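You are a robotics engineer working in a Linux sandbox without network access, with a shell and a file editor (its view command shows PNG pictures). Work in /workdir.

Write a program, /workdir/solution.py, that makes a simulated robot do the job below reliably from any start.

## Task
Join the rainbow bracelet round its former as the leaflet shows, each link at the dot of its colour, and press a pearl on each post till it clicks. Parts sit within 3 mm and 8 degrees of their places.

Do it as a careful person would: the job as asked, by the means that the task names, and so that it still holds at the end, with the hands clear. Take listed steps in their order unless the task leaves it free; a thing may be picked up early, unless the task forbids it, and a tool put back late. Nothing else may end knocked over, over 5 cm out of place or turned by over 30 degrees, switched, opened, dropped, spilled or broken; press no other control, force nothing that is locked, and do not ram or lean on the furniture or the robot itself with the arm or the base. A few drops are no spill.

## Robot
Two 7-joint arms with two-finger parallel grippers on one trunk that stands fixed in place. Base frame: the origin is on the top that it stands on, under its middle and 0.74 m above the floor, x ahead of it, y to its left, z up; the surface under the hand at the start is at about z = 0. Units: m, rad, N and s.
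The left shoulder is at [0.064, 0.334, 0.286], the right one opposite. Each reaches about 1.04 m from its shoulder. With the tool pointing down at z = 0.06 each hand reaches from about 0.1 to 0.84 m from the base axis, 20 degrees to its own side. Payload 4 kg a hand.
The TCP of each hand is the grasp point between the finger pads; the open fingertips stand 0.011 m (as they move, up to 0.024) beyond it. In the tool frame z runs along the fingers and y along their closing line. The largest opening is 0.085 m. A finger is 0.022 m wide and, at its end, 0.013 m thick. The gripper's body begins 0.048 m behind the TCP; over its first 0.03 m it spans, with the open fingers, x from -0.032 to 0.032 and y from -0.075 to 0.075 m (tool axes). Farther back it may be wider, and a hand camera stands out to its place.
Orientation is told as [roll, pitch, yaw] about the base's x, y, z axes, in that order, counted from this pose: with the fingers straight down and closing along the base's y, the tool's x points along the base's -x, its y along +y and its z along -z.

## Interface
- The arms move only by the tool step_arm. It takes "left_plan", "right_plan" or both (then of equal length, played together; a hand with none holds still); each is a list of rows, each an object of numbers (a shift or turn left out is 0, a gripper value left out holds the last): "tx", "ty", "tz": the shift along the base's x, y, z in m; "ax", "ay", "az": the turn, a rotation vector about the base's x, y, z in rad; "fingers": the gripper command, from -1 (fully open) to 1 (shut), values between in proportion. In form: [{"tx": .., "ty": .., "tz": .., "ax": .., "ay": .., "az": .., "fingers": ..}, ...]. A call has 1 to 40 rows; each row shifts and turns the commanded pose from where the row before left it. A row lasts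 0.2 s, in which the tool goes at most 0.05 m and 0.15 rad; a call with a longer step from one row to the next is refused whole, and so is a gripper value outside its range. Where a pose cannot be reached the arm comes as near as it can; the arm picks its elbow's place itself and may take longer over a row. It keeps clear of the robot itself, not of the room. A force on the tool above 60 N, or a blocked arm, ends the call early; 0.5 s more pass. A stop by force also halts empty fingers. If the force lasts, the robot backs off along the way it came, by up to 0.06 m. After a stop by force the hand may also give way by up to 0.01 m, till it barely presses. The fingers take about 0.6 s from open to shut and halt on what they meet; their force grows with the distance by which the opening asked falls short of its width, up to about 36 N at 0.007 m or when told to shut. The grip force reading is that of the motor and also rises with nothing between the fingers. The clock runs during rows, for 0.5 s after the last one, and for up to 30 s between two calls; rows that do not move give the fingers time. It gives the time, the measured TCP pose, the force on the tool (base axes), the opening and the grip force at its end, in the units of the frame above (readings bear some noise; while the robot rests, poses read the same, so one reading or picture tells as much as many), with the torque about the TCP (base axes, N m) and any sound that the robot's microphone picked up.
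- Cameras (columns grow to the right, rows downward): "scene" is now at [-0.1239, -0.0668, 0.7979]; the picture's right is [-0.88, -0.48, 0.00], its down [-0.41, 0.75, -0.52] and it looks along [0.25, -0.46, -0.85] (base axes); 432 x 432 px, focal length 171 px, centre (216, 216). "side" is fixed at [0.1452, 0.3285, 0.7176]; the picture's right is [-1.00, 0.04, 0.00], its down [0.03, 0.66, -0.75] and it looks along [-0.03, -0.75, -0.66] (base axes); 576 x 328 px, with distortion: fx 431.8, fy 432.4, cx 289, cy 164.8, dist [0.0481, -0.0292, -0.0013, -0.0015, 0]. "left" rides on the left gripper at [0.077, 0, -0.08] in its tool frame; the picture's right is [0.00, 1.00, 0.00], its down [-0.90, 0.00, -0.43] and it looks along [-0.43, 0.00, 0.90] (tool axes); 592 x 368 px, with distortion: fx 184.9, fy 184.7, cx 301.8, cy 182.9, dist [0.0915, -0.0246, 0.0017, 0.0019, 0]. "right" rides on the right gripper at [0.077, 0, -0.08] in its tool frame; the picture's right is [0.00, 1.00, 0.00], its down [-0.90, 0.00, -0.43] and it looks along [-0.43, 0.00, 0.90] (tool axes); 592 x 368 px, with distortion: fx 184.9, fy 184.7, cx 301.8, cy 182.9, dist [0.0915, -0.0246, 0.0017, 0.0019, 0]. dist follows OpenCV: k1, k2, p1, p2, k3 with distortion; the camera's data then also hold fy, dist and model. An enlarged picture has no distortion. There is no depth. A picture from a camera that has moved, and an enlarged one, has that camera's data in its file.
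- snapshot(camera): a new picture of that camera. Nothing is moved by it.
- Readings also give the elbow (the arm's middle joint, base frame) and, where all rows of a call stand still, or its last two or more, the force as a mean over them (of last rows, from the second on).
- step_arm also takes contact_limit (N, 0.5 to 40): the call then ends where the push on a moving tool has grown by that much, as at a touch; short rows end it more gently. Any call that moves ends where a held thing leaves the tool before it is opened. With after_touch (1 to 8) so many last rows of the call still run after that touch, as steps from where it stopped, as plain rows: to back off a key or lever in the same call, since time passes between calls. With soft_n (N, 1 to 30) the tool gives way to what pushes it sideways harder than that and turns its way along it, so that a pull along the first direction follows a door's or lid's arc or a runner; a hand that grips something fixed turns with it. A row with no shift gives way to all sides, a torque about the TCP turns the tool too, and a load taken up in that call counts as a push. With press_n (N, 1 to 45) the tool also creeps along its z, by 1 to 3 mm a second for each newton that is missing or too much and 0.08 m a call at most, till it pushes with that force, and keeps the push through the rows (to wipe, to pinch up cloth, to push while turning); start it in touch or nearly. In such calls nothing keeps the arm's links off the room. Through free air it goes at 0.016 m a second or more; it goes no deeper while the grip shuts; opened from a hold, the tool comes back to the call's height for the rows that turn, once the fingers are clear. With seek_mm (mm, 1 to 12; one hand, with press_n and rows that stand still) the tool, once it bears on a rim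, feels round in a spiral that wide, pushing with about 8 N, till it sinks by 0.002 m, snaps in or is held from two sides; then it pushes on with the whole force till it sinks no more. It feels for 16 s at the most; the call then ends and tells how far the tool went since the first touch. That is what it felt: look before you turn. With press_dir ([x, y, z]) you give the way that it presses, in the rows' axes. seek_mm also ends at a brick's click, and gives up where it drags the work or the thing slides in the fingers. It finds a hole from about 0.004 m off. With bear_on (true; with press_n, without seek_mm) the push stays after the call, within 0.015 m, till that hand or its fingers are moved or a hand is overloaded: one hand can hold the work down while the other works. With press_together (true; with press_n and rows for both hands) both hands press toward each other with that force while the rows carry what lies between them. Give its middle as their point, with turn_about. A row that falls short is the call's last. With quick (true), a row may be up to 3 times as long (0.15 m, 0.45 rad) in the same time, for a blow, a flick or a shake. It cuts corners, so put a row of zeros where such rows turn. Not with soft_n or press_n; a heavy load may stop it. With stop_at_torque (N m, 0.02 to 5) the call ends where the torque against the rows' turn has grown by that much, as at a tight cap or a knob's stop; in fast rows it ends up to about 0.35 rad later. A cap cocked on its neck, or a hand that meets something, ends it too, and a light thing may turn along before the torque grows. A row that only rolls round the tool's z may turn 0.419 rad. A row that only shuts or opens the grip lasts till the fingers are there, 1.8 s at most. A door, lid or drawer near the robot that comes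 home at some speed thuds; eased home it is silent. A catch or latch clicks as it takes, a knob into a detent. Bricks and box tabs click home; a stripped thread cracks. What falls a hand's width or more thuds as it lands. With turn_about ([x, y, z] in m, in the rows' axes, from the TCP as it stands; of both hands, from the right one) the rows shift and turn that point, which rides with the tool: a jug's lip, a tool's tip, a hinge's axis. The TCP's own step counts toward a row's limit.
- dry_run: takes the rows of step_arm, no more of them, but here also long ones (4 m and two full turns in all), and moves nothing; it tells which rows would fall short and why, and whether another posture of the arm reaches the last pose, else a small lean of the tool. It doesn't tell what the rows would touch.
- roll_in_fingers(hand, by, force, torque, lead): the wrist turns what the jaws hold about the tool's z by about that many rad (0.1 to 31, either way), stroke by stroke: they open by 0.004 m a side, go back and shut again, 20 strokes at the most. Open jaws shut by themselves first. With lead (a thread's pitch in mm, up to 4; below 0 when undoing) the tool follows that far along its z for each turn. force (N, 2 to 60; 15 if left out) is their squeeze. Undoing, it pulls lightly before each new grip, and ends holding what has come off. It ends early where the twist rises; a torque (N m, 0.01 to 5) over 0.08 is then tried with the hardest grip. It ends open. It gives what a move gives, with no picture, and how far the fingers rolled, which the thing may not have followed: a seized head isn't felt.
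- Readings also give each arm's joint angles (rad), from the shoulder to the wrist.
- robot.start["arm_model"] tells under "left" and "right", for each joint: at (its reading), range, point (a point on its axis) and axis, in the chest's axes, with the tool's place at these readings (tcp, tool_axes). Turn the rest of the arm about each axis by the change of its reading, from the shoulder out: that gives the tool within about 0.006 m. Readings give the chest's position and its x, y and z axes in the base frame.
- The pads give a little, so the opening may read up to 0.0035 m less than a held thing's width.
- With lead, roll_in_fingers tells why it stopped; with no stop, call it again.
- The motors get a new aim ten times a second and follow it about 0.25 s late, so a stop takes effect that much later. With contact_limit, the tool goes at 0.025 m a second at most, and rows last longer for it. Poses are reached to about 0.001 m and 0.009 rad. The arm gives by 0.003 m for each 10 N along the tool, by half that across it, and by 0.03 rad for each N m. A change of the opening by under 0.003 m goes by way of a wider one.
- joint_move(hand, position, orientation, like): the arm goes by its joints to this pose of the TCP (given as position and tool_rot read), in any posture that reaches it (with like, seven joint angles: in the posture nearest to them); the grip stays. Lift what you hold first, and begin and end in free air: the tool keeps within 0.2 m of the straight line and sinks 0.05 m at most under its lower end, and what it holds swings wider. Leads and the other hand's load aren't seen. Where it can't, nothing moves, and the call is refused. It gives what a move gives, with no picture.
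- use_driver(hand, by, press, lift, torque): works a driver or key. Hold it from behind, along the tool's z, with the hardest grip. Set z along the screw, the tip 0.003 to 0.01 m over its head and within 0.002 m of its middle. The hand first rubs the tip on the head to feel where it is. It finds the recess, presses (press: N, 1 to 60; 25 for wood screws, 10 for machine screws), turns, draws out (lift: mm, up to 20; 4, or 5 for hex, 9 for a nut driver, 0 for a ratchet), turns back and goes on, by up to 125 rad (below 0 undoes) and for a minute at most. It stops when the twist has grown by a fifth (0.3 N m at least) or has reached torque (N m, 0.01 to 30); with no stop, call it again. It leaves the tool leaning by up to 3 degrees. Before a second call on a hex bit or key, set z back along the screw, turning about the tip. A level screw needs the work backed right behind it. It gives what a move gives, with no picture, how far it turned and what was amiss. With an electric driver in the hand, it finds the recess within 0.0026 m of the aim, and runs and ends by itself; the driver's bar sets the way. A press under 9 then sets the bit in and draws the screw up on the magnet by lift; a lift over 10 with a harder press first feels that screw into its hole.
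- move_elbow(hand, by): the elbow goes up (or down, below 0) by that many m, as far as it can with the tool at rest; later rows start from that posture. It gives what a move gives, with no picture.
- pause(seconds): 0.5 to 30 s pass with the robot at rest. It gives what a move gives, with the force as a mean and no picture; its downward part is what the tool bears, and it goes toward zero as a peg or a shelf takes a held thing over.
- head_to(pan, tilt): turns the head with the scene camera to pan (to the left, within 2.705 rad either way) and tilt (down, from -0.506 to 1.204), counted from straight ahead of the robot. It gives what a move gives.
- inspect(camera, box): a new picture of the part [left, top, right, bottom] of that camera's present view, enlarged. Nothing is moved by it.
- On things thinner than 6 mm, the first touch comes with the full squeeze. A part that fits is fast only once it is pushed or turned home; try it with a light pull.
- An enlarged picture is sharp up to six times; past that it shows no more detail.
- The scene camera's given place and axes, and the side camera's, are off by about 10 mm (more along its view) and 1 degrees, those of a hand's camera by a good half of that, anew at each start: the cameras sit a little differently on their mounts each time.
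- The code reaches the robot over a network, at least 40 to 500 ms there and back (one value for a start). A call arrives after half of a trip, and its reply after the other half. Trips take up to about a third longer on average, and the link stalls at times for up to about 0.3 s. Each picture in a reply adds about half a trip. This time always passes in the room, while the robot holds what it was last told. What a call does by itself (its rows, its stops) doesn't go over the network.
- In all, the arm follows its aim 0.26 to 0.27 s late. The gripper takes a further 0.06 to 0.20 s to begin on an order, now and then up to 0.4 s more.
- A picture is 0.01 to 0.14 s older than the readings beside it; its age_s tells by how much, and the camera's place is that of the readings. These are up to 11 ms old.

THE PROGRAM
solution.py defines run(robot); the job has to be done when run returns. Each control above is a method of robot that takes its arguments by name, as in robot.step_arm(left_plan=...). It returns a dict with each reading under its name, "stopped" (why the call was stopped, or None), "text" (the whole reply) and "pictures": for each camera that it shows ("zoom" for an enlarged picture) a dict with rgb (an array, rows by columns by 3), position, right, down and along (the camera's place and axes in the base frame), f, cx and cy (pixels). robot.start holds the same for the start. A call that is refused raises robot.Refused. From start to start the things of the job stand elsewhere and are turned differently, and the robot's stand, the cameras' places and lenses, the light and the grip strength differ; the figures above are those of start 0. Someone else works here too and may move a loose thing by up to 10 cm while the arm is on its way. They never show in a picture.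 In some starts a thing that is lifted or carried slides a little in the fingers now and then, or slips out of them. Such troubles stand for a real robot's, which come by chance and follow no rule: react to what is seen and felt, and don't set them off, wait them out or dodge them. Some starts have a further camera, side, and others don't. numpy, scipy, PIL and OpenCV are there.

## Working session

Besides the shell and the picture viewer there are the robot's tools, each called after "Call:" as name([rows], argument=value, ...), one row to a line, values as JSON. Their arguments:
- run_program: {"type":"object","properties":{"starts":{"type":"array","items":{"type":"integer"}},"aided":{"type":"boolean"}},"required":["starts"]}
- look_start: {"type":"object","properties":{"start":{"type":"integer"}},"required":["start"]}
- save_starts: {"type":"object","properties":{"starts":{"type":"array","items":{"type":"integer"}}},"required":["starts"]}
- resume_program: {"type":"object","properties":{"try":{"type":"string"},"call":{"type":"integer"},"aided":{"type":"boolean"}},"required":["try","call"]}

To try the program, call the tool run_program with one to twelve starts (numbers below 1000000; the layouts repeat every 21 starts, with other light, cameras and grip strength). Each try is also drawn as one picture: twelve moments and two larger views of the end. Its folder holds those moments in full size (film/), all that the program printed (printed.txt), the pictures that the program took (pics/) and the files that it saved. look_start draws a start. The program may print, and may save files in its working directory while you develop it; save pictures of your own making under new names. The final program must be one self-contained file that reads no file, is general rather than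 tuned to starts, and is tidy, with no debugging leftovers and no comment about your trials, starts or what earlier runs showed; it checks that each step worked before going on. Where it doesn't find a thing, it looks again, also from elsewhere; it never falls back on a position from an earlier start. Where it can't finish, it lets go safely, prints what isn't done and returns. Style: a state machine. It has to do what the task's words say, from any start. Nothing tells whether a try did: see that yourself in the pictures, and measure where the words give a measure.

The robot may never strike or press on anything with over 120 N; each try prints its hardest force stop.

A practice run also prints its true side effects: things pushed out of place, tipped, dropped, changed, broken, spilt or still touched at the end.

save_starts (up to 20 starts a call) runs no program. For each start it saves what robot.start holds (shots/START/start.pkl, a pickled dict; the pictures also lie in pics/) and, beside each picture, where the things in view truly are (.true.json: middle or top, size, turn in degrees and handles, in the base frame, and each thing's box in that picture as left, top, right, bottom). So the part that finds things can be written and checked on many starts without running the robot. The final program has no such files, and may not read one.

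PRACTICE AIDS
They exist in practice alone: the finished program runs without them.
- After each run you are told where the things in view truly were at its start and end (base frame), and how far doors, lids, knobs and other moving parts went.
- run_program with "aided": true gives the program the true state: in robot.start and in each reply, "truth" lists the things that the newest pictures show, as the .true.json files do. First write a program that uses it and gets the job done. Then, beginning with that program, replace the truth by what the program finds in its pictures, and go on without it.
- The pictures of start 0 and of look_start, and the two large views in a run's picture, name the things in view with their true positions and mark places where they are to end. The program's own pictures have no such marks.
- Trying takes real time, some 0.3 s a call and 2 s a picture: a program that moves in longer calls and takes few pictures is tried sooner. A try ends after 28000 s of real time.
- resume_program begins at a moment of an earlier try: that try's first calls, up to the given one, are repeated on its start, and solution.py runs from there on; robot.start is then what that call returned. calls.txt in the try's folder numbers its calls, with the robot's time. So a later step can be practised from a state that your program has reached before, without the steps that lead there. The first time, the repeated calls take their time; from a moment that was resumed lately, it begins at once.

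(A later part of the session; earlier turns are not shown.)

```bash
cd /workdir && cat dev/src/22_finding.py dev/src/25_arm.py dev/src/30_hand.py
```

```text
# ---------------------------------------------------------------- finding things on the table

def spot_former(view):
    """Where a round patch of wood as large as the former lies, as seen from afar; None if there is none."""
    wood = cv2.morphologyEx(view.mask("wood"), cv2.MORPH_OPEN, np.ones((3, 3), np.uint8))
    patches = [(area * plane_area(view, centre, DISC_HEIGHT) / (np.pi * DISC_RADIUS ** 2), view.on_plane(centre, DISC_HEIGHT))
               for centre, area, _ in blobs(wood, 20)]
    patches = [(abs(share - 0.8), place) for share, place in patches if 0.2 < share < 1.5 and norm(place) < 1.0]
    return min(patches, key=lambda patch: patch[0])[1] if patches else None


def table_mask(view, centre):
    """The pixels that have the tint of the table round the former's centre."""
    logs = np.log(cv2.GaussianBlur(view.rgb.astype(np.float32), (0, 0), 0.8) + 8)
    tint = logs[..., [0, 2]] - logs[..., [1]]
    pixels = view.project(centre * [1, 1, 0] + polar(np.linspace(0.08, 0.2, 6)[:, None], np.arange(60) * 6 * DEG)).reshape(-1, 2)
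    samples = View.sample(np.dstack([tint, logs[..., 1]]), pixels[view.contains(pixels)] if view.contains(pixels).any() else pixels)
    usual = samples[(norm(samples[:, None] - samples) < 0.08).sum(1).argmax()]
    return ((norm(tint - usual[:2]) < 0.09) & (logs[..., 1] > usual[2] - 0.6)).astype(np.float32)


def find_leaflet(views, centre):
    """The leaflet's pose: its sheet faces the former's centre and covers print, and the table shows along its edges."""
    def on_sheet(across, up):
        across, up = np.broadcast_arrays(across, up)
        return np.stack([np.maximum(up, 0) * np.tan(LEAFLET_LEAN) + np.minimum(up, 0), across, np.maximum(up, 0)], -1).reshape(-1, 3)

    def outline(inset):
        half, steps = LEAFLET_WIDTH / 2 - inset, np.linspace(0.03, 0.97, 12)
        return np.vstack([on_sheet((2 * steps - 1) * half, up) for up in (inset, LEAFLET_HEIGHT - inset)]
                         + [on_sheet(across, steps * LEAFLET_HEIGHT) for across in (-half, half)])

    def score(guesses, blur):
        places = np.tile(np.eye(4), (len(guesses), 1, 1))
        places[:, :3, :3], places[:, :2, 3] = rotation(np.outer(guesses[:, 2], UP)), guesses[:, :2]
        inner, outer, total = carried(places, np.vstack([sheet, outline(blur)])), carried(places, outline(-blur)), 0
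        for view, (within, beside) in zip(views, evidence):
            facing = ((view.eye - places[:, :3, 3]) * (places[:, :3, :3] @ normal)).sum(1) > 0.05
            total += facing * (View.sample(within, view.project(inner)).sum(1) + View.sample(beside, view.project(outer)).sum(1))
        return total

    sheet = on_sheet(np.linspace(-0.42, 0.42, 8)[:, None] * LEAFLET_WIDTH, np.linspace(0.12, 0.8, 5) * LEAFLET_HEIGHT)
    normal, evidence = np.array([-np.cos(LEAFLET_LEAN), 0, np.sin(LEAFLET_LEAN)]), []
    for view in views:
        table, bright = table_mask(view, centre), view.hsv[..., 2] > 0.3
        ink = cv2.blur(np.max([view.mask(colour) for colour in ("red", "green", "yellow", "purple")], 0).astype(np.float32), (15, 15))
        evidence.append((((0.15 * bright + 4 * np.minimum(ink, 0.3)) * (1 - table) - table).astype(np.float32), table))
    steps, chance = np.arange(-0.5, 0.51, 0.035), np.random.default_rng(0)
    guesses = np.array([(centre[0] + x, centre[1] + y, bearing((x, y)) + askew * DEG)
                        for x, y, askew in itertools.product(steps, steps, range(-60, 61, 12))])
    for blur in np.geomspace(25, 5, 7) * MM:
        best = guesses[np.argsort(-score(guesses, blur))[:40]]
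        guesses = np.vstack([best, np.repeat(best, 40, 0) + chance.normal(size=(1600, 3)) * [0.6, 0.6, 3] * blur])
    return pose((*best[0, :2], 0), rotation(best[0, 2] * UP))


def spot_links(view, colour):
    """Where patches of a link's colour lie, those nearest to a link's size first."""
    mask = cv2.morphologyEx(view.mask(colour, pale=True), cv2.MORPH_CLOSE, np.ones((3, 3), np.uint8))
    patches = [(area * plane_area(view, centre, LINK_HEIGHT / 2) / (650 * MM ** 2), centre) for centre, area, _ in blobs(mask, 5)]
    patches = sorted((patch for patch in patches if 0.06 < patch[0] < 4), key=lambda patch: abs(np.log(patch[0])))
    return [view.on_plane(centre, LINK_HEIGHT / 2) for _, centre in patches]


def spot_pearls(view):
    """Where white spots of a pearl's size lie, those that stand out most first."""
    white, spots = np.log(view.rgb.min(2).astype(np.float32) + 25), []
    for size in np.geomspace(1.2, 12, 9):
        core = cv2.GaussianBlur(white, (0, 0), 0.6 * size)
        ring = cv2.circle(np.zeros((2 * int(2.8 * size) + 3,) * 2, np.uint8), (int(2.8 * size) + 1,) * 2, int(2.8 * size), 1)
        contrast = core - cv2.dilate(cv2.GaussianBlur(white, (0, 0), 0.4 * size), ring)
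        peaks = np.argwhere((contrast > 0.08) & (contrast == cv2.dilate(contrast, np.ones((5, 5), np.uint8))))
        for row, column in peaks:
            place = view.on_plane(np.array([column, row]), FELT_HEIGHT + PEARL.middle[2])
            if 0.7 < PEARL_RADIUS * view.pixels_per_metre(place) / (1.55 * size) < 1.4 and view.hsv[row, column, 1] < 0.25:
                spots.append((contrast[row, column], place))
    places = []
    for _, place in sorted(spots, key=lambda spot: -spot[0]):
        if all(norm(place - other) > 9 * MM for other in places):
            places.append(place)
    return places


def link_guesses(view, colour, point, floor):
    """Poses of a link near a point whose outlines match its patch best: two upright ones, then some fallen ones."""
    shape, value, own = shape_of(colour), view.hsv[..., 2], view.mask(colour, pale=True)
    near = cv2.circle(np.zeros_like(own), np.round(view.project(point)).astype(int).tolist(),
                      int(45 * MM * view.pixels_per_metre(point)), 1, -1)
    glare = (value > 1.12 * np.median(value)) & (view.mask("wood") == 0)
    patches = blobs(cv2.morphologyEx((own | glare) & near, cv2.MORPH_CLOSE, np.ones((5, 5), np.uint8)), 30)
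    if not patches:
        return []
    centre, area, patch = max(patches, key=lambda blob: own[blob[2]].sum())
    guesses = []
    for roll, count in ((0, 2), (90, 1), (-90, 1), (180, 1)):
        matches = []
        for yaw in np.arange(24) * 15 * DEG:
            place = resting(shape, turn(z=yaw) @ turn(y=roll * DEG), floor)
            middle = apply(place, shape.middle)
            place = shift(*view.on_plane(centre, middle[2]) - middle) @ place
            outline = cv2.moments(silhouette(view, shape.coloured_pieces, place))
            if outline["m00"]:
                seen_at = np.array([outline["m10"], outline["m01"]]) / outline["m00"]
                place = shift(*view.on_plane(centre, middle[2]) - view.on_plane(seen_at, middle[2])) @ place
                common = cv2.countNonZero(silhouette(view, shape.coloured_pieces, place) & patch)
                matches.append((common / (area + outline["m00"] - common), place))
        guesses += [place for _, place in sorted(matches, key=lambda match: -match[0])[:count]]
    return guesses


# ---------------------------------------------------------------- the arm's kinematics

PARKED = (-2.2, 0.5, 0, 1.5, 0, 1.1)  # Swung back and outward; the last joint may stand as it likes.


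class Arm:
    """Forward and inverse kinematics of one arm, for many postures at once."""

    def __init__(self, model, chest):
        self.known = np.array(model["at"])
        self.low, self.high = np.array(model["range"]).T
        self.points, self.axes = apply(chest, model["point"]), unit(np.array(model["axis"])) @ chest[:3, :3].T
        self.tool = chest @ pose(model["tcp"], rotation(Rotation.from_matrix(np.array(model["tool_axes"]).T).as_rotvec()))
        self.foot = self.points[0] * [1, 1, 0] + [4.2 * MM, np.copysign(3 * MM, self.points[0, 1]), 0]
        self.shoulder = self.points[0] * [1, 1, 0] + self.points[1] * UP
        self.crossings = np.cross(np.eye(3), self.axes[:, None])
        self.fan = np.array([[azimuth, 0.5, 0, 1.5, 0, 1.1, 0] for azimuth in np.linspace(-3, 3, 25)])
        self.fan_tips = self.forward(self.fan)[0][:, :3, 3]
        self.parked_elbow = self.forward(np.array([[*PARKED, 0]]))[1][0, 3]

    def forward(self, joints):
        """The tool's poses, and a point and the axis of each joint."""
        count = len(joints)
        axes, offset = np.broadcast_to(np.eye(3), (count, 3, 3)), np.zeros((count, 3))
        points, hinges = np.zeros((count, 7, 3)), np.zeros((count, 7, 3))
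        for k, cross in enumerate(self.crossings):
            angle = (joints[:, k] - self.known[k])[:, None, None]
            points[:, k], hinges[:, k] = axes @ self.points[k] + offset, axes @ self.axes[k]
            axes = axes @ (np.eye(3) + np.sin(angle) * cross + (1 - np.cos(angle)) * (cross @ cross))
            offset = points[:, k] - axes @ self.points[k]
        tools = np.tile(np.eye(4), (count, 1, 1))
        tools[:, :3, :3], tools[:, :3, 3] = axes, offset
        return tools @ self.tool, points, hinges

    def slack(self, joints):
        """How far each joint is from its stops; the elbow's stop when stretched is counted as farther."""
        return np.minimum(joints - self.low + [0, 0, 0, 0.1, 0, 0, 0], self.high - joints)

    def follow(self, tools, joints, rounds=25, free=0):
        """Postures near the given ones that reach the poses, elbow high and off the stops; and which do."""
        joints = np.array(joints, float)
        for step in range(rounds):
            reached, points, hinges = self.forward(joints)
            spin = Rotation.from_matrix(tools[:, :3, :3] @ reached[:, :3, :3].transpose(0, 2, 1)).as_rotvec()
            error = np.hstack([tools[:, :3, 3] - reached[:, :3, 3], 0.3 * spin])
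            slope = np.concatenate([np.cross(hinges, reached[:, None, :3, 3] - points), 0.3 * hinges], 2)
            crowded = np.maximum(0.45 - self.slack(joints), 0) * np.sign(self.low + self.high - 2 * joints)
            wish = (0.8 * crowded * (step >= free) - 0.12 * joints * [0, 0, 1, 0, 0, 0, 0]) * (step < rounds - 4)
            wanted = error - np.einsum("nij,ni->nj", slope, wish)
            gram = slope.transpose(0, 2, 1) @ slope + 1e-4 * np.eye(6)
            change = wish + (slope @ np.linalg.solve(gram, wanted[..., None]))[..., 0]
            joints += change * np.minimum(1, 0.6 / (np.abs(change).max(1, keepdims=True) + 1e-9))
            if step < free:
                joints[:, 6] = wrap(joints[:, 6])
                joints[:, :6] = np.clip(joints[:, :6], self.low[:6] + 0.05, self.high[:6] - 0.05)
            else:
                joints = np.clip(joints, self.low + 0.05, self.high - 0.05)
        return joints, norm(error) < 0.5 * MM

    def solve(self, tools):
        """The most natural posture for each pose, and its cost: high behind the robot, infinite out of reach."""
        wrists = tools[:, :3, 3] - 0.31 * tools[:, :3, 2]
        seeds = self.fan[norm(wrists[:, None, :2] - self.fan_tips[:, :2]).argmin(1)]
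        seeds = np.concatenate([seeds + [0, 0, 0, 0, roll, 0, 0] for roll in (0, 1.4, -1.4)])
        joints, reached = self.follow(np.tile(tools, (3, 1, 1)), seeds, rounds=45, free=15)
        cost = (3 * np.maximum(0.45 - self.slack(joints), 0).sum(1) + 0.4 * np.abs(joints[:, 2]) + 0.1 * np.abs(joints[:, 4])
                + np.maximum(0.4 - np.abs(joints[:, 5]), 0))
        cost = np.where(reached & (np.abs(joints[:, 2]) < 1.5), cost, np.inf).reshape(3, -1)
        cost += 25 * np.maximum(self.foot[0] - 0.05 - wrists[:, 0], 0)
        return joints.reshape(3, -1, 7)[cost.argmin(0), np.arange(len(tools))], cost.min(0)


# ---------------------------------------------------------------- the hand

FULL_OPENING = 85.3 * MM
PAD_HALF_WIDTH, FINGER_THICKNESS = 11 * MM, 13 * MM
KEEP_OFF = 8 * MM
NO_LOAD = np.zeros((0, 3))
TOOL_DOWN = np.diag([-1.0, 1.0, -1.0])
CAMERA_AXES = np.array([[0, 1, 0], [-0.9025, 0, -0.4307], [-0.4307, 0, 0.9025]]).T


class Hindered(Exception):
    """A step could not be made as it was planned."""


def tip_reach(opening):
    """How far the fingertips stand beyond the TCP; their linkage swings them forward as they shut."""
    return 11 * MM + np.sqrt((57.5 * MM) ** 2 - (37 * MM - (FULL_OPENING - opening) / 2) ** 2) - 44 * MM


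def tool_axes(yaw, lean=0.0):
    """The tool pointing down, then leant about its closing line; above 0 it leans to its camera's side."""
    return rotation([0, 0, yaw]) @ TOOL_DOWN @ rotation([0, -lean, 0])


def mirrored(half):
    balls = np.vstack([half, np.array(half) * [1, -1, 1, 1]])
    balls = np.unique(balls + 0.0, axis=0)
    return balls[:, :3], balls[:, 3]


@functools.lru_cache(maxsize=64)
def hand_surface(opening):
    """The front of the hand in the tool frame, as centres and radii; the fingers are points on their surface."""
    reach = tip_reach(opening)
    fingers = [(x * PAD_HALF_WIDTH / 3, opening / 2 + y * FINGER_THICKNESS / 3, reach - back * MM, 0)
               for x in range(-3, 4) for y in range(4) for back in (0, 4, 8, 13, 19, 27, 36)
               if back == 0 or abs(x) == 3 or y in (0, 3)]
    return mirrored(fingers + [(0, opening / 2 + 0.017, reach - 0.046, 0.015), (0, opening / 4 + 0.032, -0.06, 0.024),
                               (0, 0, -0.088, 0.043), (0, 0, -0.115, 0.043), (0.08, 0, -0.09, 0.022), (0.055, 0.028, -0.145, 0.025)])


@functools.lru_cache(maxsize=64)
def hand_balls(opening):
    """The hand and wrist as the robot keeps them off its own body, which is KEEP_OFF larger than they are."""
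    y, z = opening / 2 / MM, tip_reach(opening) / MM
    half = [(x, y + 6.3, z - 6, 17.2) for x in (-5.8, 5.8)] + [(x, y + 22, -52, 16) for x in (-10, 10)]
    half += [(0, y + 12, z - 24, 20), (0, y + 31, z - 42, 16.5), (0, 0, -87, 62), (77, 0, -102, 34), (51, 28, -144, 34)]
    half += [(0, 0, back, radius) for back, radius in zip(np.linspace(-126, -310, 7), (67, 62, 58, 58, 58, 58, 66))]
    return mirrored(np.array(half) * MM)


def hand_cover(tool, opening):
    """A test of which points the fingers and their linkage hide from an eye."""
    reach = tip_reach(opening)
    boxes = np.array([[[-PAD_HALF_WIDTH, opening / 2 + 0.3 * MM, reach - 0.06], [PAD_HALF_WIDTH, opening / 2 + FINGER_THICKNESS, reach]],
                      [[-0.02, opening / 2, -0.09], [0.02, opening / 2 + 0.035, reach - 0.038]],
                      [[-0.035, 0, -0.14], [0.035, 0.06, -0.048]]])

    def hidden(points, eye):
        points, eye = apply(inverse(tool), points), apply(inverse(tool), eye)
        covered = np.zeros(len(points), bool)
        for (low, high), mirror in itertools.product(boxes, ([1, 1, 1], [1, -1, 1])):
            ray = (eye - points) * mirror + 1e-12
            a, b = (low - points * mirror) / ray, (high - points * mirror) / ray
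            covered |= np.maximum(np.minimum(a, b).max(1), 0) < np.minimum(np.maximum(a, b).min(1), 1)
        return covered

    return hidden


class Hand:
    """One arm with its gripper and camera. Both hands share the dict of the latest readings."""

    def __init__(self, robot, side, readings):
        self.robot, self.side, self.readings = robot, side, readings
        self.arm = Arm(robot.start["arm_model"][side], pose(readings["chest position"], np.array(readings["chest axes"]).T))
        self.lens = robot.start["pictures"][side]
        self.mount, self.calibrated = np.zeros(6), False
        self.bias = np.zeros(3)
        self.camera_places = [apply(inverse(self.pose), self.lens["position"])]
        self.aim = self.pose
        self.grip_width = None
        self.heard, self.settled = "", False

    def _read(self, name):
        return np.array(self.readings[f"{self.side}_{name}"], float)

    @property
    def pose(self):
        axes = Rotation.from_euler("xyz", self._read("tool_rot")).as_matrix() @ TOOL_DOWN
        return pose(self._read("position") + self.bias, axes)

    @property
    def joints(self):
        return self._read("joint angles")

    @property
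    def opening(self):
        return float(self._read("opening"))

    @property
    def camera_on_tool(self):
        return pose(np.mean(self.camera_places, 0), CAMERA_AXES)

    def _note(self, reply):
        self.readings.update(reply)
        self.settled = False
        self.heard += " ".join(line for line in reply["text"].splitlines() if line.startswith("heard"))
        return reply["stopped"]

    def _arrive(self, goal, stopped):
        """Keep track of the commanded pose, from which rows start, and make sure of the grip."""
        miss, spin = difference(goal, self.pose)
        arrived = not stopped and norm(miss) < 4 * MM and norm(spin) < 0.04
        self.aim = pose(goal[:3, 3] + 0.4 * miss, rotation(0.4 * spin) @ goal[:3, :3]) if arrived else self.pose
        if self.grip_width is not None and abs(self.opening - self.grip_width) > 3 * MM:
            raise Hindered("the part has slipped from its grip")
        return arrived

    def _play(self, goals, length, **options):
        steps = [self.aim]
        for goal in goals:
            steps += interpolate(steps[-1], goal, length, 0.1)
        rows = [dict(zip(("tx", "ty", "tz", "ax", "ay", "az"), np.concatenate(difference(a, b)).tolist()))
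                for a, b in zip(steps, steps[1:])] + [{}]
        stopped = None
        while rows and not stopped:
            stopped = self._note(self.robot.step_arm(**{f"{self.side}_plan": rows[:40]}, **options))
            rows = rows[40:]
        return self._arrive(goals[-1], stopped), stopped

    def move(self, goals, length=15 * MM):
        """Go straight from pose to pose."""
        arrived, stopped = self._play(goals, length)
        if not arrived and not stopped:
            arrived, stopped = self._play(goals[-1:], length)
        if not arrived:
            raise Hindered(stopped or "the arm fell short")

    def rise(self, height):
        self.move([shift(z=height) @ self.aim])

    def feel(self, goals, force, length=4 * MM):
        """Go through poses till something pushes back that hard; tell whether the last was reached."""
        return self._play(goals, length, contact_limit=force)[0]

    def swing(self, postures):
        """Go through postures, by the joints."""
        for goal, joints in zip(self.arm.forward(np.array(postures))[0], postures):
            angles = Rotation.from_matrix(goal[:3, :3] @ TOOL_DOWN).as_euler("xyz")
            try:
                stopped = self._note(self.robot.joint_move(hand=self.side, position=(goal[:3, 3] - self.bias).tolist(),
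                                                           orientation=angles.tolist(), like=joints.tolist()))
            except self.robot.Refused:
                self.move([goal], 30 * MM)
                continue
            if not self._arrive(goal, stopped):
                raise Hindered(stopped or "the arm fell short")

    def rest(self, seconds=0.5):
        self._note(self.robot.pause(seconds=seconds))
        self.settled = True

    def open(self, opening):
        self.grip_width = None
        command = float(np.clip(1 - 2 * opening / FULL_OPENING, -1, 1))
        self._note(self.robot.step_arm(**{f"{self.side}_plan": [{"fingers": command}, {}, {}]}))

    def grip(self):
        self.open(0.0)
        self.grip_width, self.heard = self.opening, ""

    def look(self, point=None, span=0.0):
        """A picture; with a point, enlarged so that about span metres round it fit in its height."""
        if not self.settled:
            self.rest()
        if point is None:
            reply = self.robot.snapshot(camera=self.side)
        else:
            camera = self.pose @ self.camera_on_tool
            plain = View(dict(self.lens, **dict(zip(("right", "down", "along", "position"), camera[:3].T))), self.mount)
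            reply = self.robot.inspect(camera=self.side, box=plain.box_round(point, span))
        self.readings.update(reply)
        view = View(reply["pictures"][self.side if point is None else "zoom"], self.mount)
        if not self.calibrated:
            self.camera_places.append(apply(inverse(self.pose), view.told[:3, 3] + self.bias))
        view.tool = view.told @ inverse(self.camera_on_tool)
        view.screens.append(hand_cover(view.tool, self.opening))
        # The pictures tell where things are, so the hand's pose is counted from its camera's.
        offset = view.tool[:3, 3] - self.pose[:3, 3]
        self.bias, self.aim = self.bias + offset, shift(*offset) @ self.aim
        return view
```

```bash
cd /workdir && cat dev/src/40_scene.py dev/src/50_planner.py
```

```text
# ---------------------------------------------------------------- what stands on the table

class Part:
    """A link or a pearl. Its pose is None while its place isn't known."""

    def __init__(self, kind, place=None):
        self.kind, self.shape, self.pose = kind, shape_of(kind), place
        self.seated = self.clicked = False

    @property
    def middle(self):
        return apply(self.pose, self.shape.middle)

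    def hides(self, points, eye):
        """Which points lie behind this part, as seen from the eye."""
        rays, covered = unit(eye - points), np.zeros(len(points), bool)
        along = ((self.middle - points) * rays).sum(1)
        near = norm(points + rays * along[:, None] - self.middle) < self.shape.radius
        steps = np.maximum(along[near, None] + np.linspace(-1, 1, 25) * self.shape.radius, 0.6 * MM)
        sight = apply(inverse(self.pose), points[near, None] + rays[near, None] * steps[..., None])
        covered[near] = self.shape.distance(sight).min(1) < -0.1 * MM
        return covered


class Scene:
    """All that is known to be in the way, as signed distances."""

    def __init__(self, hands):
        self.hands, self.former, self.leaflet = hands, None, None
        self.links = {colour: Part(colour) for colour in RING_COLOURS}
        self.pearls = [Part("pearl") for _ in RING_COLOURS]
        self.parts = [*self.links.values(), *self.pearls]
        self.bare_table = np.zeros((0, 3))

    @property
    def known_parts(self):
        return [part for part in self.parts if part.pose is not None]

    @property
    def centre(self):
        return self.former[:3, 3]

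    @property
    def table(self):
        """The table's height, as the working hand's camera tells it."""
        return self.former[2, 3] - DISC_HEIGHT

    def forget_loose_parts(self):
        for part in self.parts:
            if not part.seated:
                part.pose = None

    def post_near(self, point):
        """The tip of the seated post that is nearest to a point."""
        tips = np.vstack([apply(link.pose, POST_LINK.joints + POST_HEIGHT * UP)
                          for link in self.links.values() if link.seated and link.shape is POST_LINK])
        return tips[norm((tips - point)[:, :2]).argmin()]

    def on_posts(self, kind, seat):
        """The seat of a part that goes over posts, moved to where these posts stand."""
        if kind in POST_COLOURS:
            return seat
        holes = apply(seat, np.zeros((1, 3)) if kind == "pearl" else HOLE_LINK.joints)
        tips = np.array([self.post_near(hole) for hole in holes])
        yaw = 0.0 if kind == "pearl" else bearing(tips[1] - tips[0]) - bearing(holes[1] - holes[0])
        return pose((*tips.mean(0)[:2], seat[2, 3]), rotation(yaw * UP) @ seat[:3, :3])

    def free_spots(self, part):
        """A few places on the bare table, well apart, where a part can be put down and picked up again."""
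        spots = self.bare_table[self.tall_distance(self.bare_table + 0.03 * UP) > 0.05]
        for other in self.known_parts:
            if other is not part:
                spots = spots[norm(spots - other.middle) > 0.07]
        roomy = np.minimum(self.tall_distance(spots + 0.15 * UP), 0.12)
        chosen = []
        for spot in spots[np.argsort(0.2 * norm(spots - self.centre) + 0.2 * norm(spots - part.middle) - roomy)]:
            if all(norm(spot - other) > 0.06 for other in chosen):
                chosen.append(spot)
        return chosen[:7]

    def robot_distance(self, points, mover=None):
        """To the mast, to both arms' feet and shoulders, and to the arm that is parked while the mover works."""
        gaps = [cylinder_distance(points, np.zeros(2), 0.057, 0, 0.045),
                box_distance(points, np.array([0, 0, 0.068]), np.array([0.083, 0.035, 0.038])),
                capsule_distance(points, np.array([0.035, 0, 0.09]), np.array([-0.16, 0, 0.72]), 0.025),
                norm(points - [-0.16, 0, 0.78]) - 0.12]
        for hand in self.hands:
            gaps += [capsule_distance(points, hand.arm.foot + 0.05 * UP, hand.arm.shoulder * UP + hand.arm.foot, 0.046),
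                     cylinder_distance(points, hand.arm.shoulder, 0.044, 0, 0.05), norm(points - hand.arm.shoulder) - 0.06,
                     box_distance(points, hand.arm.foot + [-0.04, 0, 0.06], np.array([0.03, 0.04, 0.06]))]
            if hand is not mover:
                gaps.append(capsule_distance(points, hand.arm.shoulder, hand.arm.parked_elbow, 0.056))
        return np.min(gaps, axis=0)

    def leaflet_distance(self, points):
        """To the leaflet on its stand; as long as it hasn't been found, it may be anywhere."""
        if self.leaflet is None:
            return points[..., 2] - LEAFLET_HEIGHT
        local, sizes = apply(inverse(self.leaflet), points), np.array([LEAFLET_DEPTH, LEAFLET_WIDTH, LEAFLET_HEIGHT])
        before_face = local[..., 2] * np.sin(LEAFLET_LEAN) - local[..., 0] * np.cos(LEAFLET_LEAN)
        return np.maximum(before_face, box_distance(local, sizes * [0.5, 0, 0.5], sizes / 2))

    def tall_distance(self, points, mover=None):
        return np.minimum(self.robot_distance(points, mover), self.leaflet_distance(points) - 8 * MM)

    def low_distance(self, points, without=None):
        """To the table, the former and the parts."""
        gaps = np.minimum(points[..., 2], cylinder_distance(points, self.centre, DISC_RADIUS, 0, self.former[2, 3]))
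        gaps = np.minimum(gaps, cylinder_distance(points, self.centre, BOSS_RADIUS, 0, self.former[2, 3] + BOSS_HEIGHT))
        for part in self.known_parts:
            near = norm(points - part.middle) < part.shape.radius + 0.03
            if part is not without and near.any():
                gaps[near] = np.minimum(gaps[near], part.shape.distance(apply(inverse(part.pose), points[near])))
        return gaps

    def headroom(self, points):
        """To the layer in which loose parts may stand, and to the bracelet."""
        gaps = points[..., 2] - POST_HEIGHT - FELT_HEIGHT
        if self.former is None:
            return gaps
        return np.minimum(gaps, cylinder_distance(points, self.centre, DISC_RADIUS, 0, BRACELET_TOP))

    def arm_gaps(self, hand, joints):
        """How far the upper arm and the forearm are from everything, in each posture."""
        _, points, _ = hand.arm.forward(joints)
        shoulder, elbow, wrist = points[:, [1]], points[:, [3]], points[:, [5]]
        balls = np.hstack([shoulder + (elbow - shoulder) * np.linspace(0.45, 1, 6)[:, None],
                           elbow + (wrist - elbow) * np.linspace(0.15, 1, 6)[:, None]])
        return np.minimum(self.tall_distance(balls, hand), self.headroom(balls)).min(1) - 0.06

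    def low_gaps(self, tools, opening, without):
        """How far the hand is from the low things, in each pose."""
        centres, radii = hand_surface(round(opening, 4))
        return (self.low_distance(carried(tools, centres), without) - radii).min(1)

    def tall_gaps(self, hand, tools, opening):
        """How far the hand is from the tall things, in each pose."""
        centres, radii = hand_balls(round(opening, 4))
        return (self.tall_distance(carried(tools, centres), hand) - radii).min(1)

    def travel_gaps(self, hand, joints, load=NO_LOAD):
        """How far the arm, its hand and the load's points (tool frame) are from everything, in each posture."""
        centres, radii = hand_balls(round(hand.opening, 3))
        points = carried(hand.arm.forward(joints)[0], np.vstack([centres, load]))
        radii = np.r_[radii, np.zeros(len(load))]
        gaps = np.minimum(self.tall_distance(points, hand) - radii, self.headroom(points) - np.maximum(radii - KEEP_OFF, 0))
        return np.minimum(gaps.min(1), self.arm_gaps(hand, joints))

    def in_sight(self, eyes, points, mover=None):
        """Whether neither the robot nor the leaflet stands between eyes and points."""
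        eyes, points = np.broadcast_arrays(eyes, points)
        lines = points[..., None, :] + (eyes - points)[..., None, :] * np.linspace(0.02, 0.8, 30)[:, None]
        gaps = self.robot_distance(lines, mover)
        if self.leaflet is not None:
            gaps = np.minimum(gaps, self.leaflet_distance(lines))
        return gaps.min(-1) > 0


# ---------------------------------------------------------------- planning

GRIP_PLAY, RELEASE_PLAY = 12 * MM, 8 * MM
LEAST_GAP, TRAVEL_GAP = 1.0 * MM, 12 * MM
CHANGE_COST, MOST_POSES = 1.0, 1000
LEANS, YAWS, FINE_YAWS = np.arange(-60, 61, 10) * DEG, np.arange(12) * 30 * DEG, np.arange(36) * 10 * DEG

# The fingers on a part: the grip, the tool's pose, the part's pose in the tool frame, the cost, and the posture.
Hold = namedtuple("Hold", "grip tool held cost joints", defaults=[None])
# Where a part goes, how far over that it is let go, what it costs, and whether that is its seat in the bracelet.
Goal = namedtuple("Goal", "pose drop cost is_seat")
# A way to move a part, with the posture over the goal.
Transfer = namedtuple("Transfer", "hand part hold goal joints cost")


def holds(shape, place):
    """All the ways to close the fingers on a part that lies in that pose."""
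    upright, floor = tilt(place) < 25 * DEG, apply(place, shape.corners)[:, 2].min()
    for grip, spin in itertools.product(shape.grips, YAWS if shape is PEARL else YAWS[::6]):
        spun = place @ turn(z=spin)
        closing, point, reach = spun[:3, :3] @ grip.axis, apply(place, grip.point), tip_reach(grip.width)
        if abs(closing[2]) > 0.35 or (upright and grip.low is None):
            continue
        down = unit(closing * closing[2] - UP)
        side = np.cross(closing, down)
        depth = grip.point[2] - grip.low if upright else min(point[2] - floor - 1.6 * MM, 6 * MM)
        for lean in LEANS:
            axes, options = np.column_stack([side, closing, down]) @ rotation([0, -lean, 0]), []
            sign, slope = np.copysign(1, lean), np.tan(abs(lean)) + 1e-6
            for aside, higher in grip.variants:
                # The pad's lowest corner goes where the pad's width, at the level of the point, is centred on it.
                level = depth - higher * MM
                behind, ahead = level * slope, min(level / slope, 2 * PAD_HALF_WIDTH / np.cos(lean) - level * slope)
                corner = point + level * down + side * (sign * (ahead - behind) / 2 + aside * MM)
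                options.append((corner - axes @ [sign * PAD_HALF_WIDTH, 0, reach], 0.12 * (abs(aside) + 2 * higher)))
            for (up, inset, deep), edge in itertools.product(np.reshape(grip.nips, (-1, 3)) * MM, (-1, 1)):
                tcp = point + up * place[:3, 2] - axes @ [edge * (PAD_HALF_WIDTH - inset), 0, reach - deep]
                if (tcp + axes @ [sign * PAD_HALF_WIDTH, 0, reach])[2] > floor + 0.7 * MM:
                    options.append((tcp, 1.0 + 3 * MM / inset))
            for tcp, cost in options:
                tool = pose(tcp, axes)
                held = inverse(tool) @ (spun if shape is PEARL else place)
                yield Hold(grip, tool, held, grip.cost + cost + 0.4 * abs(lean + 25 * DEG))


def raised(tools, height):
    return tools + np.multiply.outer(height, shift(z=1) - np.eye(4))


class Planner:
    """Chooses grips, viewpoints and ways that keep clear of all that the scene holds."""

    def __init__(self, scene):
        self.scene = scene
        self.shunned = []  # Working poses in which something went wrong.

    def hover(self, hand, tool, load=NO_LOAD):
        """The pose, raised to where the hand and its load (points in the tool frame) may travel."""
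        centres, radii = hand_balls(round(hand.opening, 3))
        lowest = (apply(tool, np.vstack([centres, load]))[:, 2] - np.r_[radii - KEEP_OFF, np.zeros(len(load))]).min()
        over_former = norm((tool[:3, 3] - self.scene.centre)[:2]) < DISC_RADIUS + 0.06
        level = (BRACELET_TOP if over_former else POST_HEIGHT + FELT_HEIGHT) + TRAVEL_GAP + 2 * MM
        return shift(z=max(level - lowest, 0)) @ tool

    def roomy(self, hand, tool, opening):
        """The pose, or one close beside it, in which the hand is well off the tall things, also with that opening."""
        asides = np.vstack([np.zeros(3), *polar(np.array([4, 8, 14, 22, 32])[:, None] * MM, YAWS)])
        tools = np.array([shift(*aside) @ tool for aside in asides])
        gaps = np.minimum(self.scene.tall_gaps(hand, tools, hand.opening), self.scene.tall_gaps(hand, tools, opening))
        return tools[(np.minimum(gaps, 7 * MM) - 0.1 * norm(asides)).argmax()]

    def way_over(self, hand, tool, joints, load=NO_LOAD):
        """A way to the hover over a working pose, in a posture like the given one."""
        over = self.roomy(hand, self.hover(hand, tool, load), hand.opening)
        return self.route(hand, hand.arm.follow(over[None], joints[None])[0][0], load)

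    def way_out(self, hand, load=NO_LOAD):
        """The poses that lead from a working pose up to where the hand may travel."""
        over = self.hover(hand, hand.aim, load)
        return [over, self.roomy(hand, over, hand.opening)]

    def assess(self, hand, part, tools, widths, play, prior, spare=0.0):
        """The cost of each working pose on top of its prior cost, and the posture a little over it.

        The fingers open from the widths by the play. The cost is infinite where the pose can't be taken,
        or where many others promise more. spare: by how much the gaps may be narrower than usual.
        """
        _, first, same = np.unique(np.round(np.c_[tools.reshape(-1, 16), widths], 4) + 0.0, axis=0,
                                   return_index=True, return_inverse=True)
        tools, widths, same, least = tools[first], widths[first], same.ravel(), LEAST_GAP - spare
        promise, (low, tall) = np.full(len(tools), np.inf), np.full((2, len(tools)), np.inf)
        np.minimum.at(promise, same, prior)
        tips = tools[:, 2, 3] + tools[:, 2, 2] * tip_reach(widths) - np.abs(tools[:, 2, 0]) * PAD_HALF_WIDTH
        free = (tools[:, 2, 2] < -0.4) & (tips > least)
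        for width, more, height in itertools.product(np.unique(widths), (0, play), (0, 50 * MM)):
            chosen = free & (widths == width)
            tall[chosen] = np.minimum(tall[chosen], self.scene.tall_gaps(hand, raised(tools[chosen], height), width + more))
            free &= tall > least - spare
        free[np.argsort(np.where(free, promise, np.inf))[MOST_POSES:]] = False
        for width, height in itertools.product(np.unique(widths), (0, 8 * MM, 20 * MM)):
            chosen = free & (widths == width)
            low[chosen] = np.minimum(low[chosen], self.scene.low_gaps(raised(tools[chosen], height), width + play, part))
            free &= low > least
        cost, joints = np.full(len(tools), np.inf), np.zeros((len(tools), 7))
        if free.any():
            below, posture = hand.arm.solve(tools[free])
            joints[free], reached = hand.arm.follow(raised(tools[free], 50 * MM), below)
            arm = np.minimum(self.scene.arm_gaps(hand, below), self.scene.arm_gaps(hand, joints[free]))
            gap = np.minimum(tall[free], arm)
            tight = np.exp(-low[free] / (2 * MM)) + np.exp(-gap / (10 * MM)) + np.exp(-gap / (2.5 * MM))
            cost[free] = np.where(reached & (arm > least), posture + 1.2 * tight, np.inf)
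        for tool in self.shunned:
            cost += 1.5 * (norm(tools[:, :3, 3] - tool[:3, 3]) < 20 * MM) * (np.abs(tools - tool)[:, :3, :3].max((1, 2)) < 0.25)
        return prior + cost[same], joints[same]

    def grasps(self, hand, part):
        """The holds that the hand can take, each with its whole cost and its posture."""
        options = list(holds(part.shape, part.pose))
        if not options:
            return []
        grips, tools, _, costs, _ = zip(*options)
        costs, postures = self.assess(hand, part, np.array(tools), np.array([grip.width for grip in grips]), GRIP_PLAY, np.array(costs))
        costs += 0.08 * np.abs(postures - hand.joints).max(1)
        return [hold._replace(cost=cost, joints=joints) for hold, cost, joints in zip(options, costs, postures) if np.isfinite(cost)]

    def transfer(self, hand, part, grasps, goals, spare=0.0):
        """The best way to bring a part to one of the goals with one of the grasps; None if there is none."""
        if not grasps or not goals:
            return None
        places = np.array([shift(z=goal.drop) @ goal.pose for goal in goals])
        puts = (places @ np.array([inverse(hold.held) for hold in grasps])[:, None]).reshape(-1, 4, 4)
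        widths, starts = (np.repeat(values, len(goals), 0) for values in zip(*[(hold.grip.width, hold.joints) for hold in grasps]))
        prior = np.add.outer([hold.cost for hold in grasps], [goal.cost for goal in goals]).ravel()
        costs, joints = self.assess(hand, part, puts, widths, RELEASE_PLAY, prior, spare)
        costs += 0.2 * np.abs(joints - starts).max(1)
        best = costs.argmin()
        if np.isinf(costs[best]):
            return None
        return Transfer(hand, part, grasps[best // len(goals)], goals[best % len(goals)], joints[best], costs[best])

    def stopovers(self, hand, part, seats):
        """Goals on free spots of the table, from which the hand can bring the part to its seat with a new grip."""
        options = [hold._replace(tool=shift(z=seat.drop) @ hold.tool, cost=hold.cost + seat.cost)
                   for seat in seats[:3] for hold in holds(part.shape, seat.pose)]
        grips, tools, _, costs, _ = zip(*options)
        costs = self.assess(hand, part, np.array(tools), np.array([grip.width for grip in grips]), RELEASE_PLAY, np.array(costs))[0]
        chosen = []
        for k in np.argsort(costs):
            if np.isfinite(costs[k]) and all(np.abs(tools[k] - tools[other])[:3, :3].max() > 0.3 for other in chosen):
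                chosen.append(k)
        places = [pose(spot, rotation(yaw * UP)) for spot in self.scene.free_spots(part) for yaw in YAWS]
        totals, each = np.full(len(places), np.inf), np.ones(len(places))
        for k in chosen[:3] if places else ():
            picks = np.array(places) @ inverse(options[k].held)
            totals = np.minimum(totals, self.assess(hand, part, picks, each * grips[k].width, GRIP_PLAY, each * costs[k])[0])
        return [Goal(places[k], 0.0, totals[k], False) for k in np.argsort(totals)[:60] if np.isfinite(totals[k])]

    def rightings(self, part):
        """Goals on free spots where a fallen part, let go, settles on its foot; or on its side, if it is upside down."""
        settled = 90 * DEG * (tilt(part.pose) > 120 * DEG)
        askew = np.array([0, 10, 20] if part.shape is PEARL else [0, 10]) * DEG
        return [Goal(resting(part.shape, pose(spot) @ turn(z=yaw) @ turn(y=sign * (settled + more)), spot[2]), 0.5 * MM, 3 + 4 * more, False)
                for spot, yaw, sign, more in itertools.product(self.scene.free_spots(part)[:2], YAWS, (-1, 1), askew)]

    def choose(self, hands, parts, seats):
        """The best next move toward one of the seats: straight there, or to where it can be gripped anew.

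        The first of the hands is at work; the other costs more, as they have to change places.
        """
        grasps = functools.lru_cache(maxsize=None)(self.grasps)

        def moves():
            for hand, part in itertools.product(hands, parts):
                yield self.transfer(hand, part, grasps(hand, part), seats), CHANGE_COST * (hand is not hands[0])
            for part, last in itertools.product(parts[:2], hands):
                stopovers = self.stopovers(last, part, seats)
                for first in hands:
                    changes = (first is not hands[0]) + (last is not first)
                    yield self.transfer(first, part, grasps(first, part), stopovers), CHANGE_COST * changes
            for hand, part in itertools.product(hands, parts):
                if tilt(part.pose) > 25 * DEG:
                    yield self.transfer(hand, part, grasps(hand, part), self.rightings(part)), CHANGE_COST * (hand is not hands[0])

        best, least, content = None, np.inf, 2.0
        for move, extra in moves():
            if move and move.cost + extra < least:
                best, least = move, move.cost + extra
            content += 1.0 / len(parts)
            if least < content:
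                break
        return best

    def press(self, hand, pearl):
        """The best pose in which the shut fingertips bear on a pearl, and the posture over it."""
        corners, tools, prior = apply(pearl.pose, PEARL.corners), [], []
        for yaw, lean, back in itertools.product(FINE_YAWS, np.arange(-30, 31, 7.5) * DEG, (0, 4, 7)):
            axes = tool_axes(yaw, lean)
            touch = corners[(corners @ axes[:, 2]).argmin()]
            tools.append(pose(touch - axes @ [-np.sign(lean) * back * MM, 0, tip_reach(0.0)], axes))
            prior.append(2 * abs(lean) + 0.1 * back)
        costs, joints = self.assess(hand, pearl, np.array(tools), np.zeros(len(tools)), 0.0, np.array(prior))
        best = (costs + 0.2 * np.abs(joints - hand.joints).max(1)).argmin()
        if np.isinf(costs[best]):
            raise Hindered("the fingertips can't get at the pearl")
        return tools[best], joints[best]

    def way_to_look(self, hand, target, distance, radius=0.0, unlike=()):
        """A way to where the camera sees a target of that radius, turned unlike earlier poses; or None."""
        ray = np.array([-np.sin(18 * DEG), 0, np.cos(18 * DEG)])
        turns = list(itertools.product(np.arange(12) * 30 * DEG, np.array([-20, 0, -40, 15, -60]) * DEG, (1.0, 1.3)))
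        tools = np.array([pose(target, tool_axes(yaw, lean)) @ shift(*-(hand.camera_on_tool[:3, 3] + ray * distance * farther))
                          for yaw, lean, farther in turns])
        joints, cost = hand.arm.solve(tools)
        eyes = carried(tools, hand.camera_on_tool[None, :3, 3])
        rim = target + polar(radius, np.arange(8) * 45 * DEG)
        hidden = 1 - self.scene.in_sight(eyes, np.vstack([rim, [target] * 4]), hand).mean(1)
        cost += 6 * hidden + [0.8 * abs(lean + 18 * DEG) + 3 * (farther - 1) for _, lean, farther in turns]
        cost += 0.3 * np.abs(joints - hand.joints).max(1)
        for tool in unlike:
            cost += 4 * np.maximum(1 - Rotation.from_matrix(tools[:, :3, :3] @ tool[:3, :3].T).magnitude() / (70 * DEG), 0)
        cost[(self.scene.travel_gaps(hand, joints) < TRAVEL_GAP) | (hidden > 0.6)] = np.inf
        for best in np.argsort(cost)[:min(4, np.isfinite(cost).sum())]:
            with contextlib.suppress(Hindered):
                return self.route(hand, joints[best])
        return None

    def route(self, hand, goal_joints, load=NO_LOAD):
        """Postures on a free way to the given one; from each to the next all joints move evenly."""
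        ends = np.array([hand.joints, goal_joints])
        end_tools, end_gaps = hand.arm.forward(ends)[0], self.scene.travel_gaps(hand, ends, load)

        def clear(joints):
            away = norm(hand.arm.forward(joints)[0][:, None, :3, 3] - end_tools[:, :3, 3])
            needed = np.minimum((end_gaps - 2 * MM + 0.1 * away).min(1), TRAVEL_GAP)
            return self.scene.travel_gaps(hand, joints, load) >= needed

        def detours():
            tools = [shift(z=height) @ tool for tool in end_tools for height in (0.02, 0.05, 0.1, 0.2, 0.3)]
            tools += [tool @ shift(z=-back) for tool in end_tools for back in (0.06, 0.15)]
            seeds = list(np.repeat(ends, 5, axis=0)) + list(np.repeat(ends, 2, axis=0))
            for share in (0.0, 0.25, 0.5, 0.75, 1.0):
                seed, place = np.array([1 - share, share]) @ ends, np.array([1 - share, share]) @ end_tools[:, :3, 3]
                for twist, height, aside in itertools.product({0.0, share, 1.0}, (0.01, 0.08, 0.2, 0.33),
                                                              [np.zeros(3), *polar([0.06, 0.14] * 4, np.arange(8) * 45 * DEG)]):
                    seeds.append(np.r_[seed[:6], np.array([1 - twist, twist]) @ ends[:, 6]])
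                    tools.append(pose(place + aside + height * UP, hand.arm.forward(seeds[-1][None])[0][0, :3, :3]))
            joints, reached = hand.arm.follow(np.array(tools), seeds)
            return joints[reached & clear(joints)]

        @functools.lru_cache(maxsize=None)
        def passable(a, b):
            return clear(np.linspace(nodes[a], nodes[b], int(np.abs(nodes[b] - nodes[a]).max() / 0.02) + 2)).all()

        nodes = ends
        if not passable(0, 1):
            nodes = np.vstack([ends, detours()])
        tips = hand.arm.forward(nodes)[0][:, :3, 3]
        turns, moves = np.abs(nodes[:, None] - nodes).max(2), norm(tips[:, None] - tips)
        legs = turns + 2 * moves + 0.2 * (turns > 0)
        # A load is carried low, so that it has not far to fall.
        climb = 15 * bool(len(load)) * np.maximum(tips[:, 2] - end_tools[:, 2, 3].max(), 0)
        lengths = legs[0][:, None] + legs + legs[1] + np.maximum.outer(climb, climb)
        first, last = (clear(np.linspace(end, nodes, 8).reshape(-1, 7)).reshape(8, -1).all(0) for end in ends)
        lengths[~np.outer(first, last)] = np.inf
        ways = np.argsort(lengths, axis=None)[:np.isfinite(lengths).sum()]
        for way in ways[np.unique(np.geomspace(1, len(ways), 400).astype(int)) - 1] if len(ways) else ():
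            a, b = divmod(way, len(nodes))
            if passable(0, a) and passable(b, 1) and passable(a, b):
                return [joints for m, n in ((0, a), (a, b), (b, 1)) if m != n
                        for joints in np.linspace(nodes[m], nodes[n], int(max(turns[m, n] / 1.6, moves[m, n] / 0.22)) + 2)[1:]]
        raise Hindered("there is no free way")
```

```bash
cd /workdir && cat dev/src/55_lookout.py
```

```text
# ---------------------------------------------------------------- looking

GOOD_FIT = 0.55
# How far a part may be from a first guess: three shifts in mm and three turns in degrees.
ON_LEVEL_GROUND, ANYHOW = (3, 3, 0.3, 0.4, 0.4, 10), (4, 4, 4, 15, 15, 15)
IN_SEAT, IN_FINGERS, SLID = (1, 1, 0.6, 1.5, 1.5, 2), (0.6, 0.3, 0.6, 1, 1.5, 1), (2, 0.5, 2, 1.5, 8, 1.5)


def best_fit(fits):
    return max(fits, key=lambda fit: fit.score, default=Fit(None, 0.0))


def mismatch(part, place):
    """How far the part's joints, or a pearl's foot, lie from where that pose would have them: aside and above."""
    points = np.zeros((1, 3)) if part.shape is PEARL else part.shape.joints
    offsets = apply(part.pose, points) - apply(place, points)
    return norm(offsets[:, :2]).max(), offsets[:, 2].max()


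class Lookout:
    """Takes pictures and keeps the scene up to date with them."""

    def __init__(self, robot, scene, planner):
        self.robot, self.scene, self.planner = robot, scene, planner

    def head_view(self):
        return View(self.robot.snapshot(camera="scene")["pictures"]["scene"])

    def scan_for_former(self):
        """Roughly where the former stands; the head turns till it sees it."""
        place = spot_former(self.head_view())
        for pan, tilt_down in itertools.product((0.0, -1.1, 1.1, -2.2, 2.2), (1.05, 0.6)):
            if place is None:
                self.robot.head_to(pan=pan, tilt=tilt_down)
                place = spot_former(self.head_view())
        return place

    def views_round(self, hand, target, distances, radius):
        """Bring the camera to one viewpoint after another, each turned unlike those before."""
        taken = []
        for distance in distances:
            way = self.planner.way_to_look(hand, target, distance, radius, taken)
            if way:
                hand.swing(way)
                taken.append(hand.pose)
                yield distance

    def calibrate(self, hand, centre):
        """Measure how the hand's camera sits, and the former's pose as that camera tells it; None if that fails."""
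        scene, sightings, overviews, centre = self.scene, [], [self.head_view()], centre.copy()
        for distance in self.views_round(hand, centre, (0.4, 0.19, 0.19, 0.19, 0.4, 0.22, 0.4, 0.25), 0.06):
            view = hand.look(centre, 0.16 if sightings else 0.22)
            found = find_former(view)
            if found:
                former = found[0]
                sightings.append((view, found[1]))
                centre[:] = former[:3, 3]
            if distance > 0.3:
                overviews.append(hand.look())
            if scene.leaflet is None and sightings:
                scene.leaflet = find_leaflet(overviews, centre)
            if len(sightings) >= 4 and distance > 0.3:
                hand.mount, former, misfit = calibrate(sightings, former)
                if misfit < 0.7:
                    for view in overviews[1:]:
                        view.remount(hand.mount)
                    if not any(other.calibrated for other in scene.hands):
                        scene.leaflet = find_leaflet(overviews, centre)
                    hand.calibrated = True
                    return former
        return None

    def search(self, hand, wanted):
        """Look for all parts whose places aren't known; look farther afield as long as none of those wanted is found."""
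        scene = self.scene
        afield = [scene.centre + polar(0.22, angle) for angle in np.arange(6) * 60 * DEG]
        for target, distances in [(scene.centre, (0.4, 0.4, 0.4))] + [(target, (0.3, 0.3)) for target in afield]:
            for _ in self.views_round(hand, target, distances, 0.15):
                self.survey(hand)
                if all(part.pose is not None for part in scene.parts):
                    return
            if any(part.pose is not None for part in wanted):
                return

    def survey(self, hand):
        """Note the bare table and the parts that can be seen from here."""
        scene, view = self.scene, hand.look()
        table = table_mask(view, scene.centre)
        self.note_bare_table(view, table)

        def plausible(points):
            known = [part.middle for part in scene.known_parts] + list(dot_places(scene.former))
            return [point for point in points if norm(point - scene.centre) < 0.6 and norm(point - known).min() > 7 * MM
                    and scene.in_sight(view.eye, point, hand)]

        fallen = []
        for kind in (*RING_COLOURS, "pearl"):
            missing = [part for part in scene.parts if part.kind == kind and part.pose is None]
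            points = plausible(spot_pearls(view) if kind == "pearl" else spot_links(view, kind)) if missing else []
            for point in points[:len(missing) + 2]:
                if missing:
                    close = hand.look(point, 0.09)
                    fit, standing = self.identify(close, kind, point)
                    if fit.score > GOOD_FIT:
                        part = missing.pop()
                        part.pose = fit.pose
                        fallen += [] if standing else [part]
        for part in fallen:
            self.examine(hand, part)

    def note_bare_table(self, view, table):
        scene, steps = self.scene, np.arange(-0.3, 0.301, 0.02)
        spots = np.array([(x, y, 0) for x in steps for y in steps]) + (*scene.centre[:2], scene.table)
        round_about = np.vstack([polar(radius, np.arange(12) * 30 * DEG) for radius in (0.01, 0.03, 0.05)])
        bare = View.sample(table, view.project(spots[:, None] + round_about)).mean(1) > 0.97
        scene.bare_table = np.vstack([scene.bare_table, spots[bare]])

    def identify(self, view, kind, point):
        """The pose of a part that is seen near a point, and whether it plainly stands upright on table or felt."""
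        scene = self.scene
        aside = norm((point - scene.centre)[:2]) > DISC_RADIUS + 0.01
        ground = View.sample(view.hsv[..., 2], view.project(point * [1, 1, 0] + polar(0.014, np.arange(12) * 30 * DEG)))
        if kind == "pearl":
            white = View.sample(view.hsv[..., 2], view.project(point)[None])[0]
            on_felt = np.median(ground) < 0.55 * white
            floor = scene.table + (FELT_HEIGHT * on_felt if aside else DISC_HEIGHT)
            middle = view.on_plane(view.project(point), floor + PEARL.middle[2])
            return fit_shape([view], kind, shift(*middle - PEARL.middle), (3, 3, 0.3, 0.4, 0.4, 0.1)), aside and on_felt
        guesses = link_guesses(view, kind, point, scene.table + DISC_HEIGHT * (not aside))
        upright = best_fit(fit_shape([view], kind, guess, ON_LEVEL_GROUND) for guess in guesses[:2])
        if upright.score > 0.62:
            return upright, aside
        return best_fit(fit_shape([view], kind, guess, ANYHOW) for guess in guesses), False

    def examine(self, hand, part):
        """Find out from two sides how a part lies that may have fallen over."""
        point, part.pose = part.middle, None
        views = [hand.look(point, 0.07) for _ in self.views_round(hand, point, (0.2, 0.2), 0.02)]
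        if part.shape is PEARL:
            turns = [np.eye(4), turn(x=180 * DEG)] + [turn(z=yaw) @ turn(y=90 * DEG) for yaw in np.arange(8) * 45 * DEG]
            guesses = [shift(*point) @ turned @ shift(*-PEARL.middle) for turned in turns]
        else:
            guesses = [guess for view in views for guess in link_guesses(view, part.kind, point, point[2] - LINK_HEIGHT / 2)]
        fit = best_fit(fit_shape(views, part.kind, guess, ANYHOW, others=self.scene.known_parts) for guess in guesses)
        part.pose = fit.pose if fit.score > GOOD_FIT else None

    def find_again(self, hand, part):
        """The part's pose, as seen from right over it; None if it is no longer there."""
        view = hand.look(part.middle, 0.07)
        others = [other for other in self.scene.known_parts if other is not part]
        freedom = (3, 3, 0.3, 0.4, 0.4, 0.1) if part.shape is PEARL else ON_LEVEL_GROUND
        fit = fit_shape([view], part.kind, part.pose, freedom, (2.5,) + WIDE_SEARCH, others)
        return fit.pose if fit.score > GOOD_FIT else None

    def find_in_fingers(self, hand, part, held):
        """The part's pose in the tool frame; None if it isn't seen there."""
        view = hand.look(apply(hand.pose @ held, part.shape.middle), 0.06)
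        axes = view.tool[:3, :3]
        fit = fit_shape([view], part.kind, view.tool @ held, IN_FINGERS, NARROW_SEARCH, axes=axes)
        if fit.score < 0.72:
            middle = apply(held, part.shape.middle)
            slides = [shift(*middle + (x * MM, 0, z * MM)) @ turn(y=angle * DEG) @ shift(*-middle) @ held
                      for x, z, angle in itertools.product((0, -3, 3), (0, 3), (0, -14, 14))]
            slid = best_fit(fit_shape([view], part.kind, view.tool @ slide, SLID, axes=axes) for slide in slides)
            fit = slid if slid.score > fit.score + 0.06 else fit
        return inverse(view.tool) @ fit.pose if fit.score > 0.45 else None

    def measure_seated(self, views, parts):
        """Bring the poses of parts in the bracelet up to date; return those that aren't seen there."""
        unseen = []
        for part in parts:
            others = [other for other in self.scene.known_parts if other is not part and other.seated]
            fit = fit_shape(views, part.kind, part.pose, IN_SEAT, WIDE_SEARCH[1:], others)
            if fit.score > 0.45:
                part.pose = fit.pose
            else:
                unseen.append(part)
        return unseen
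```

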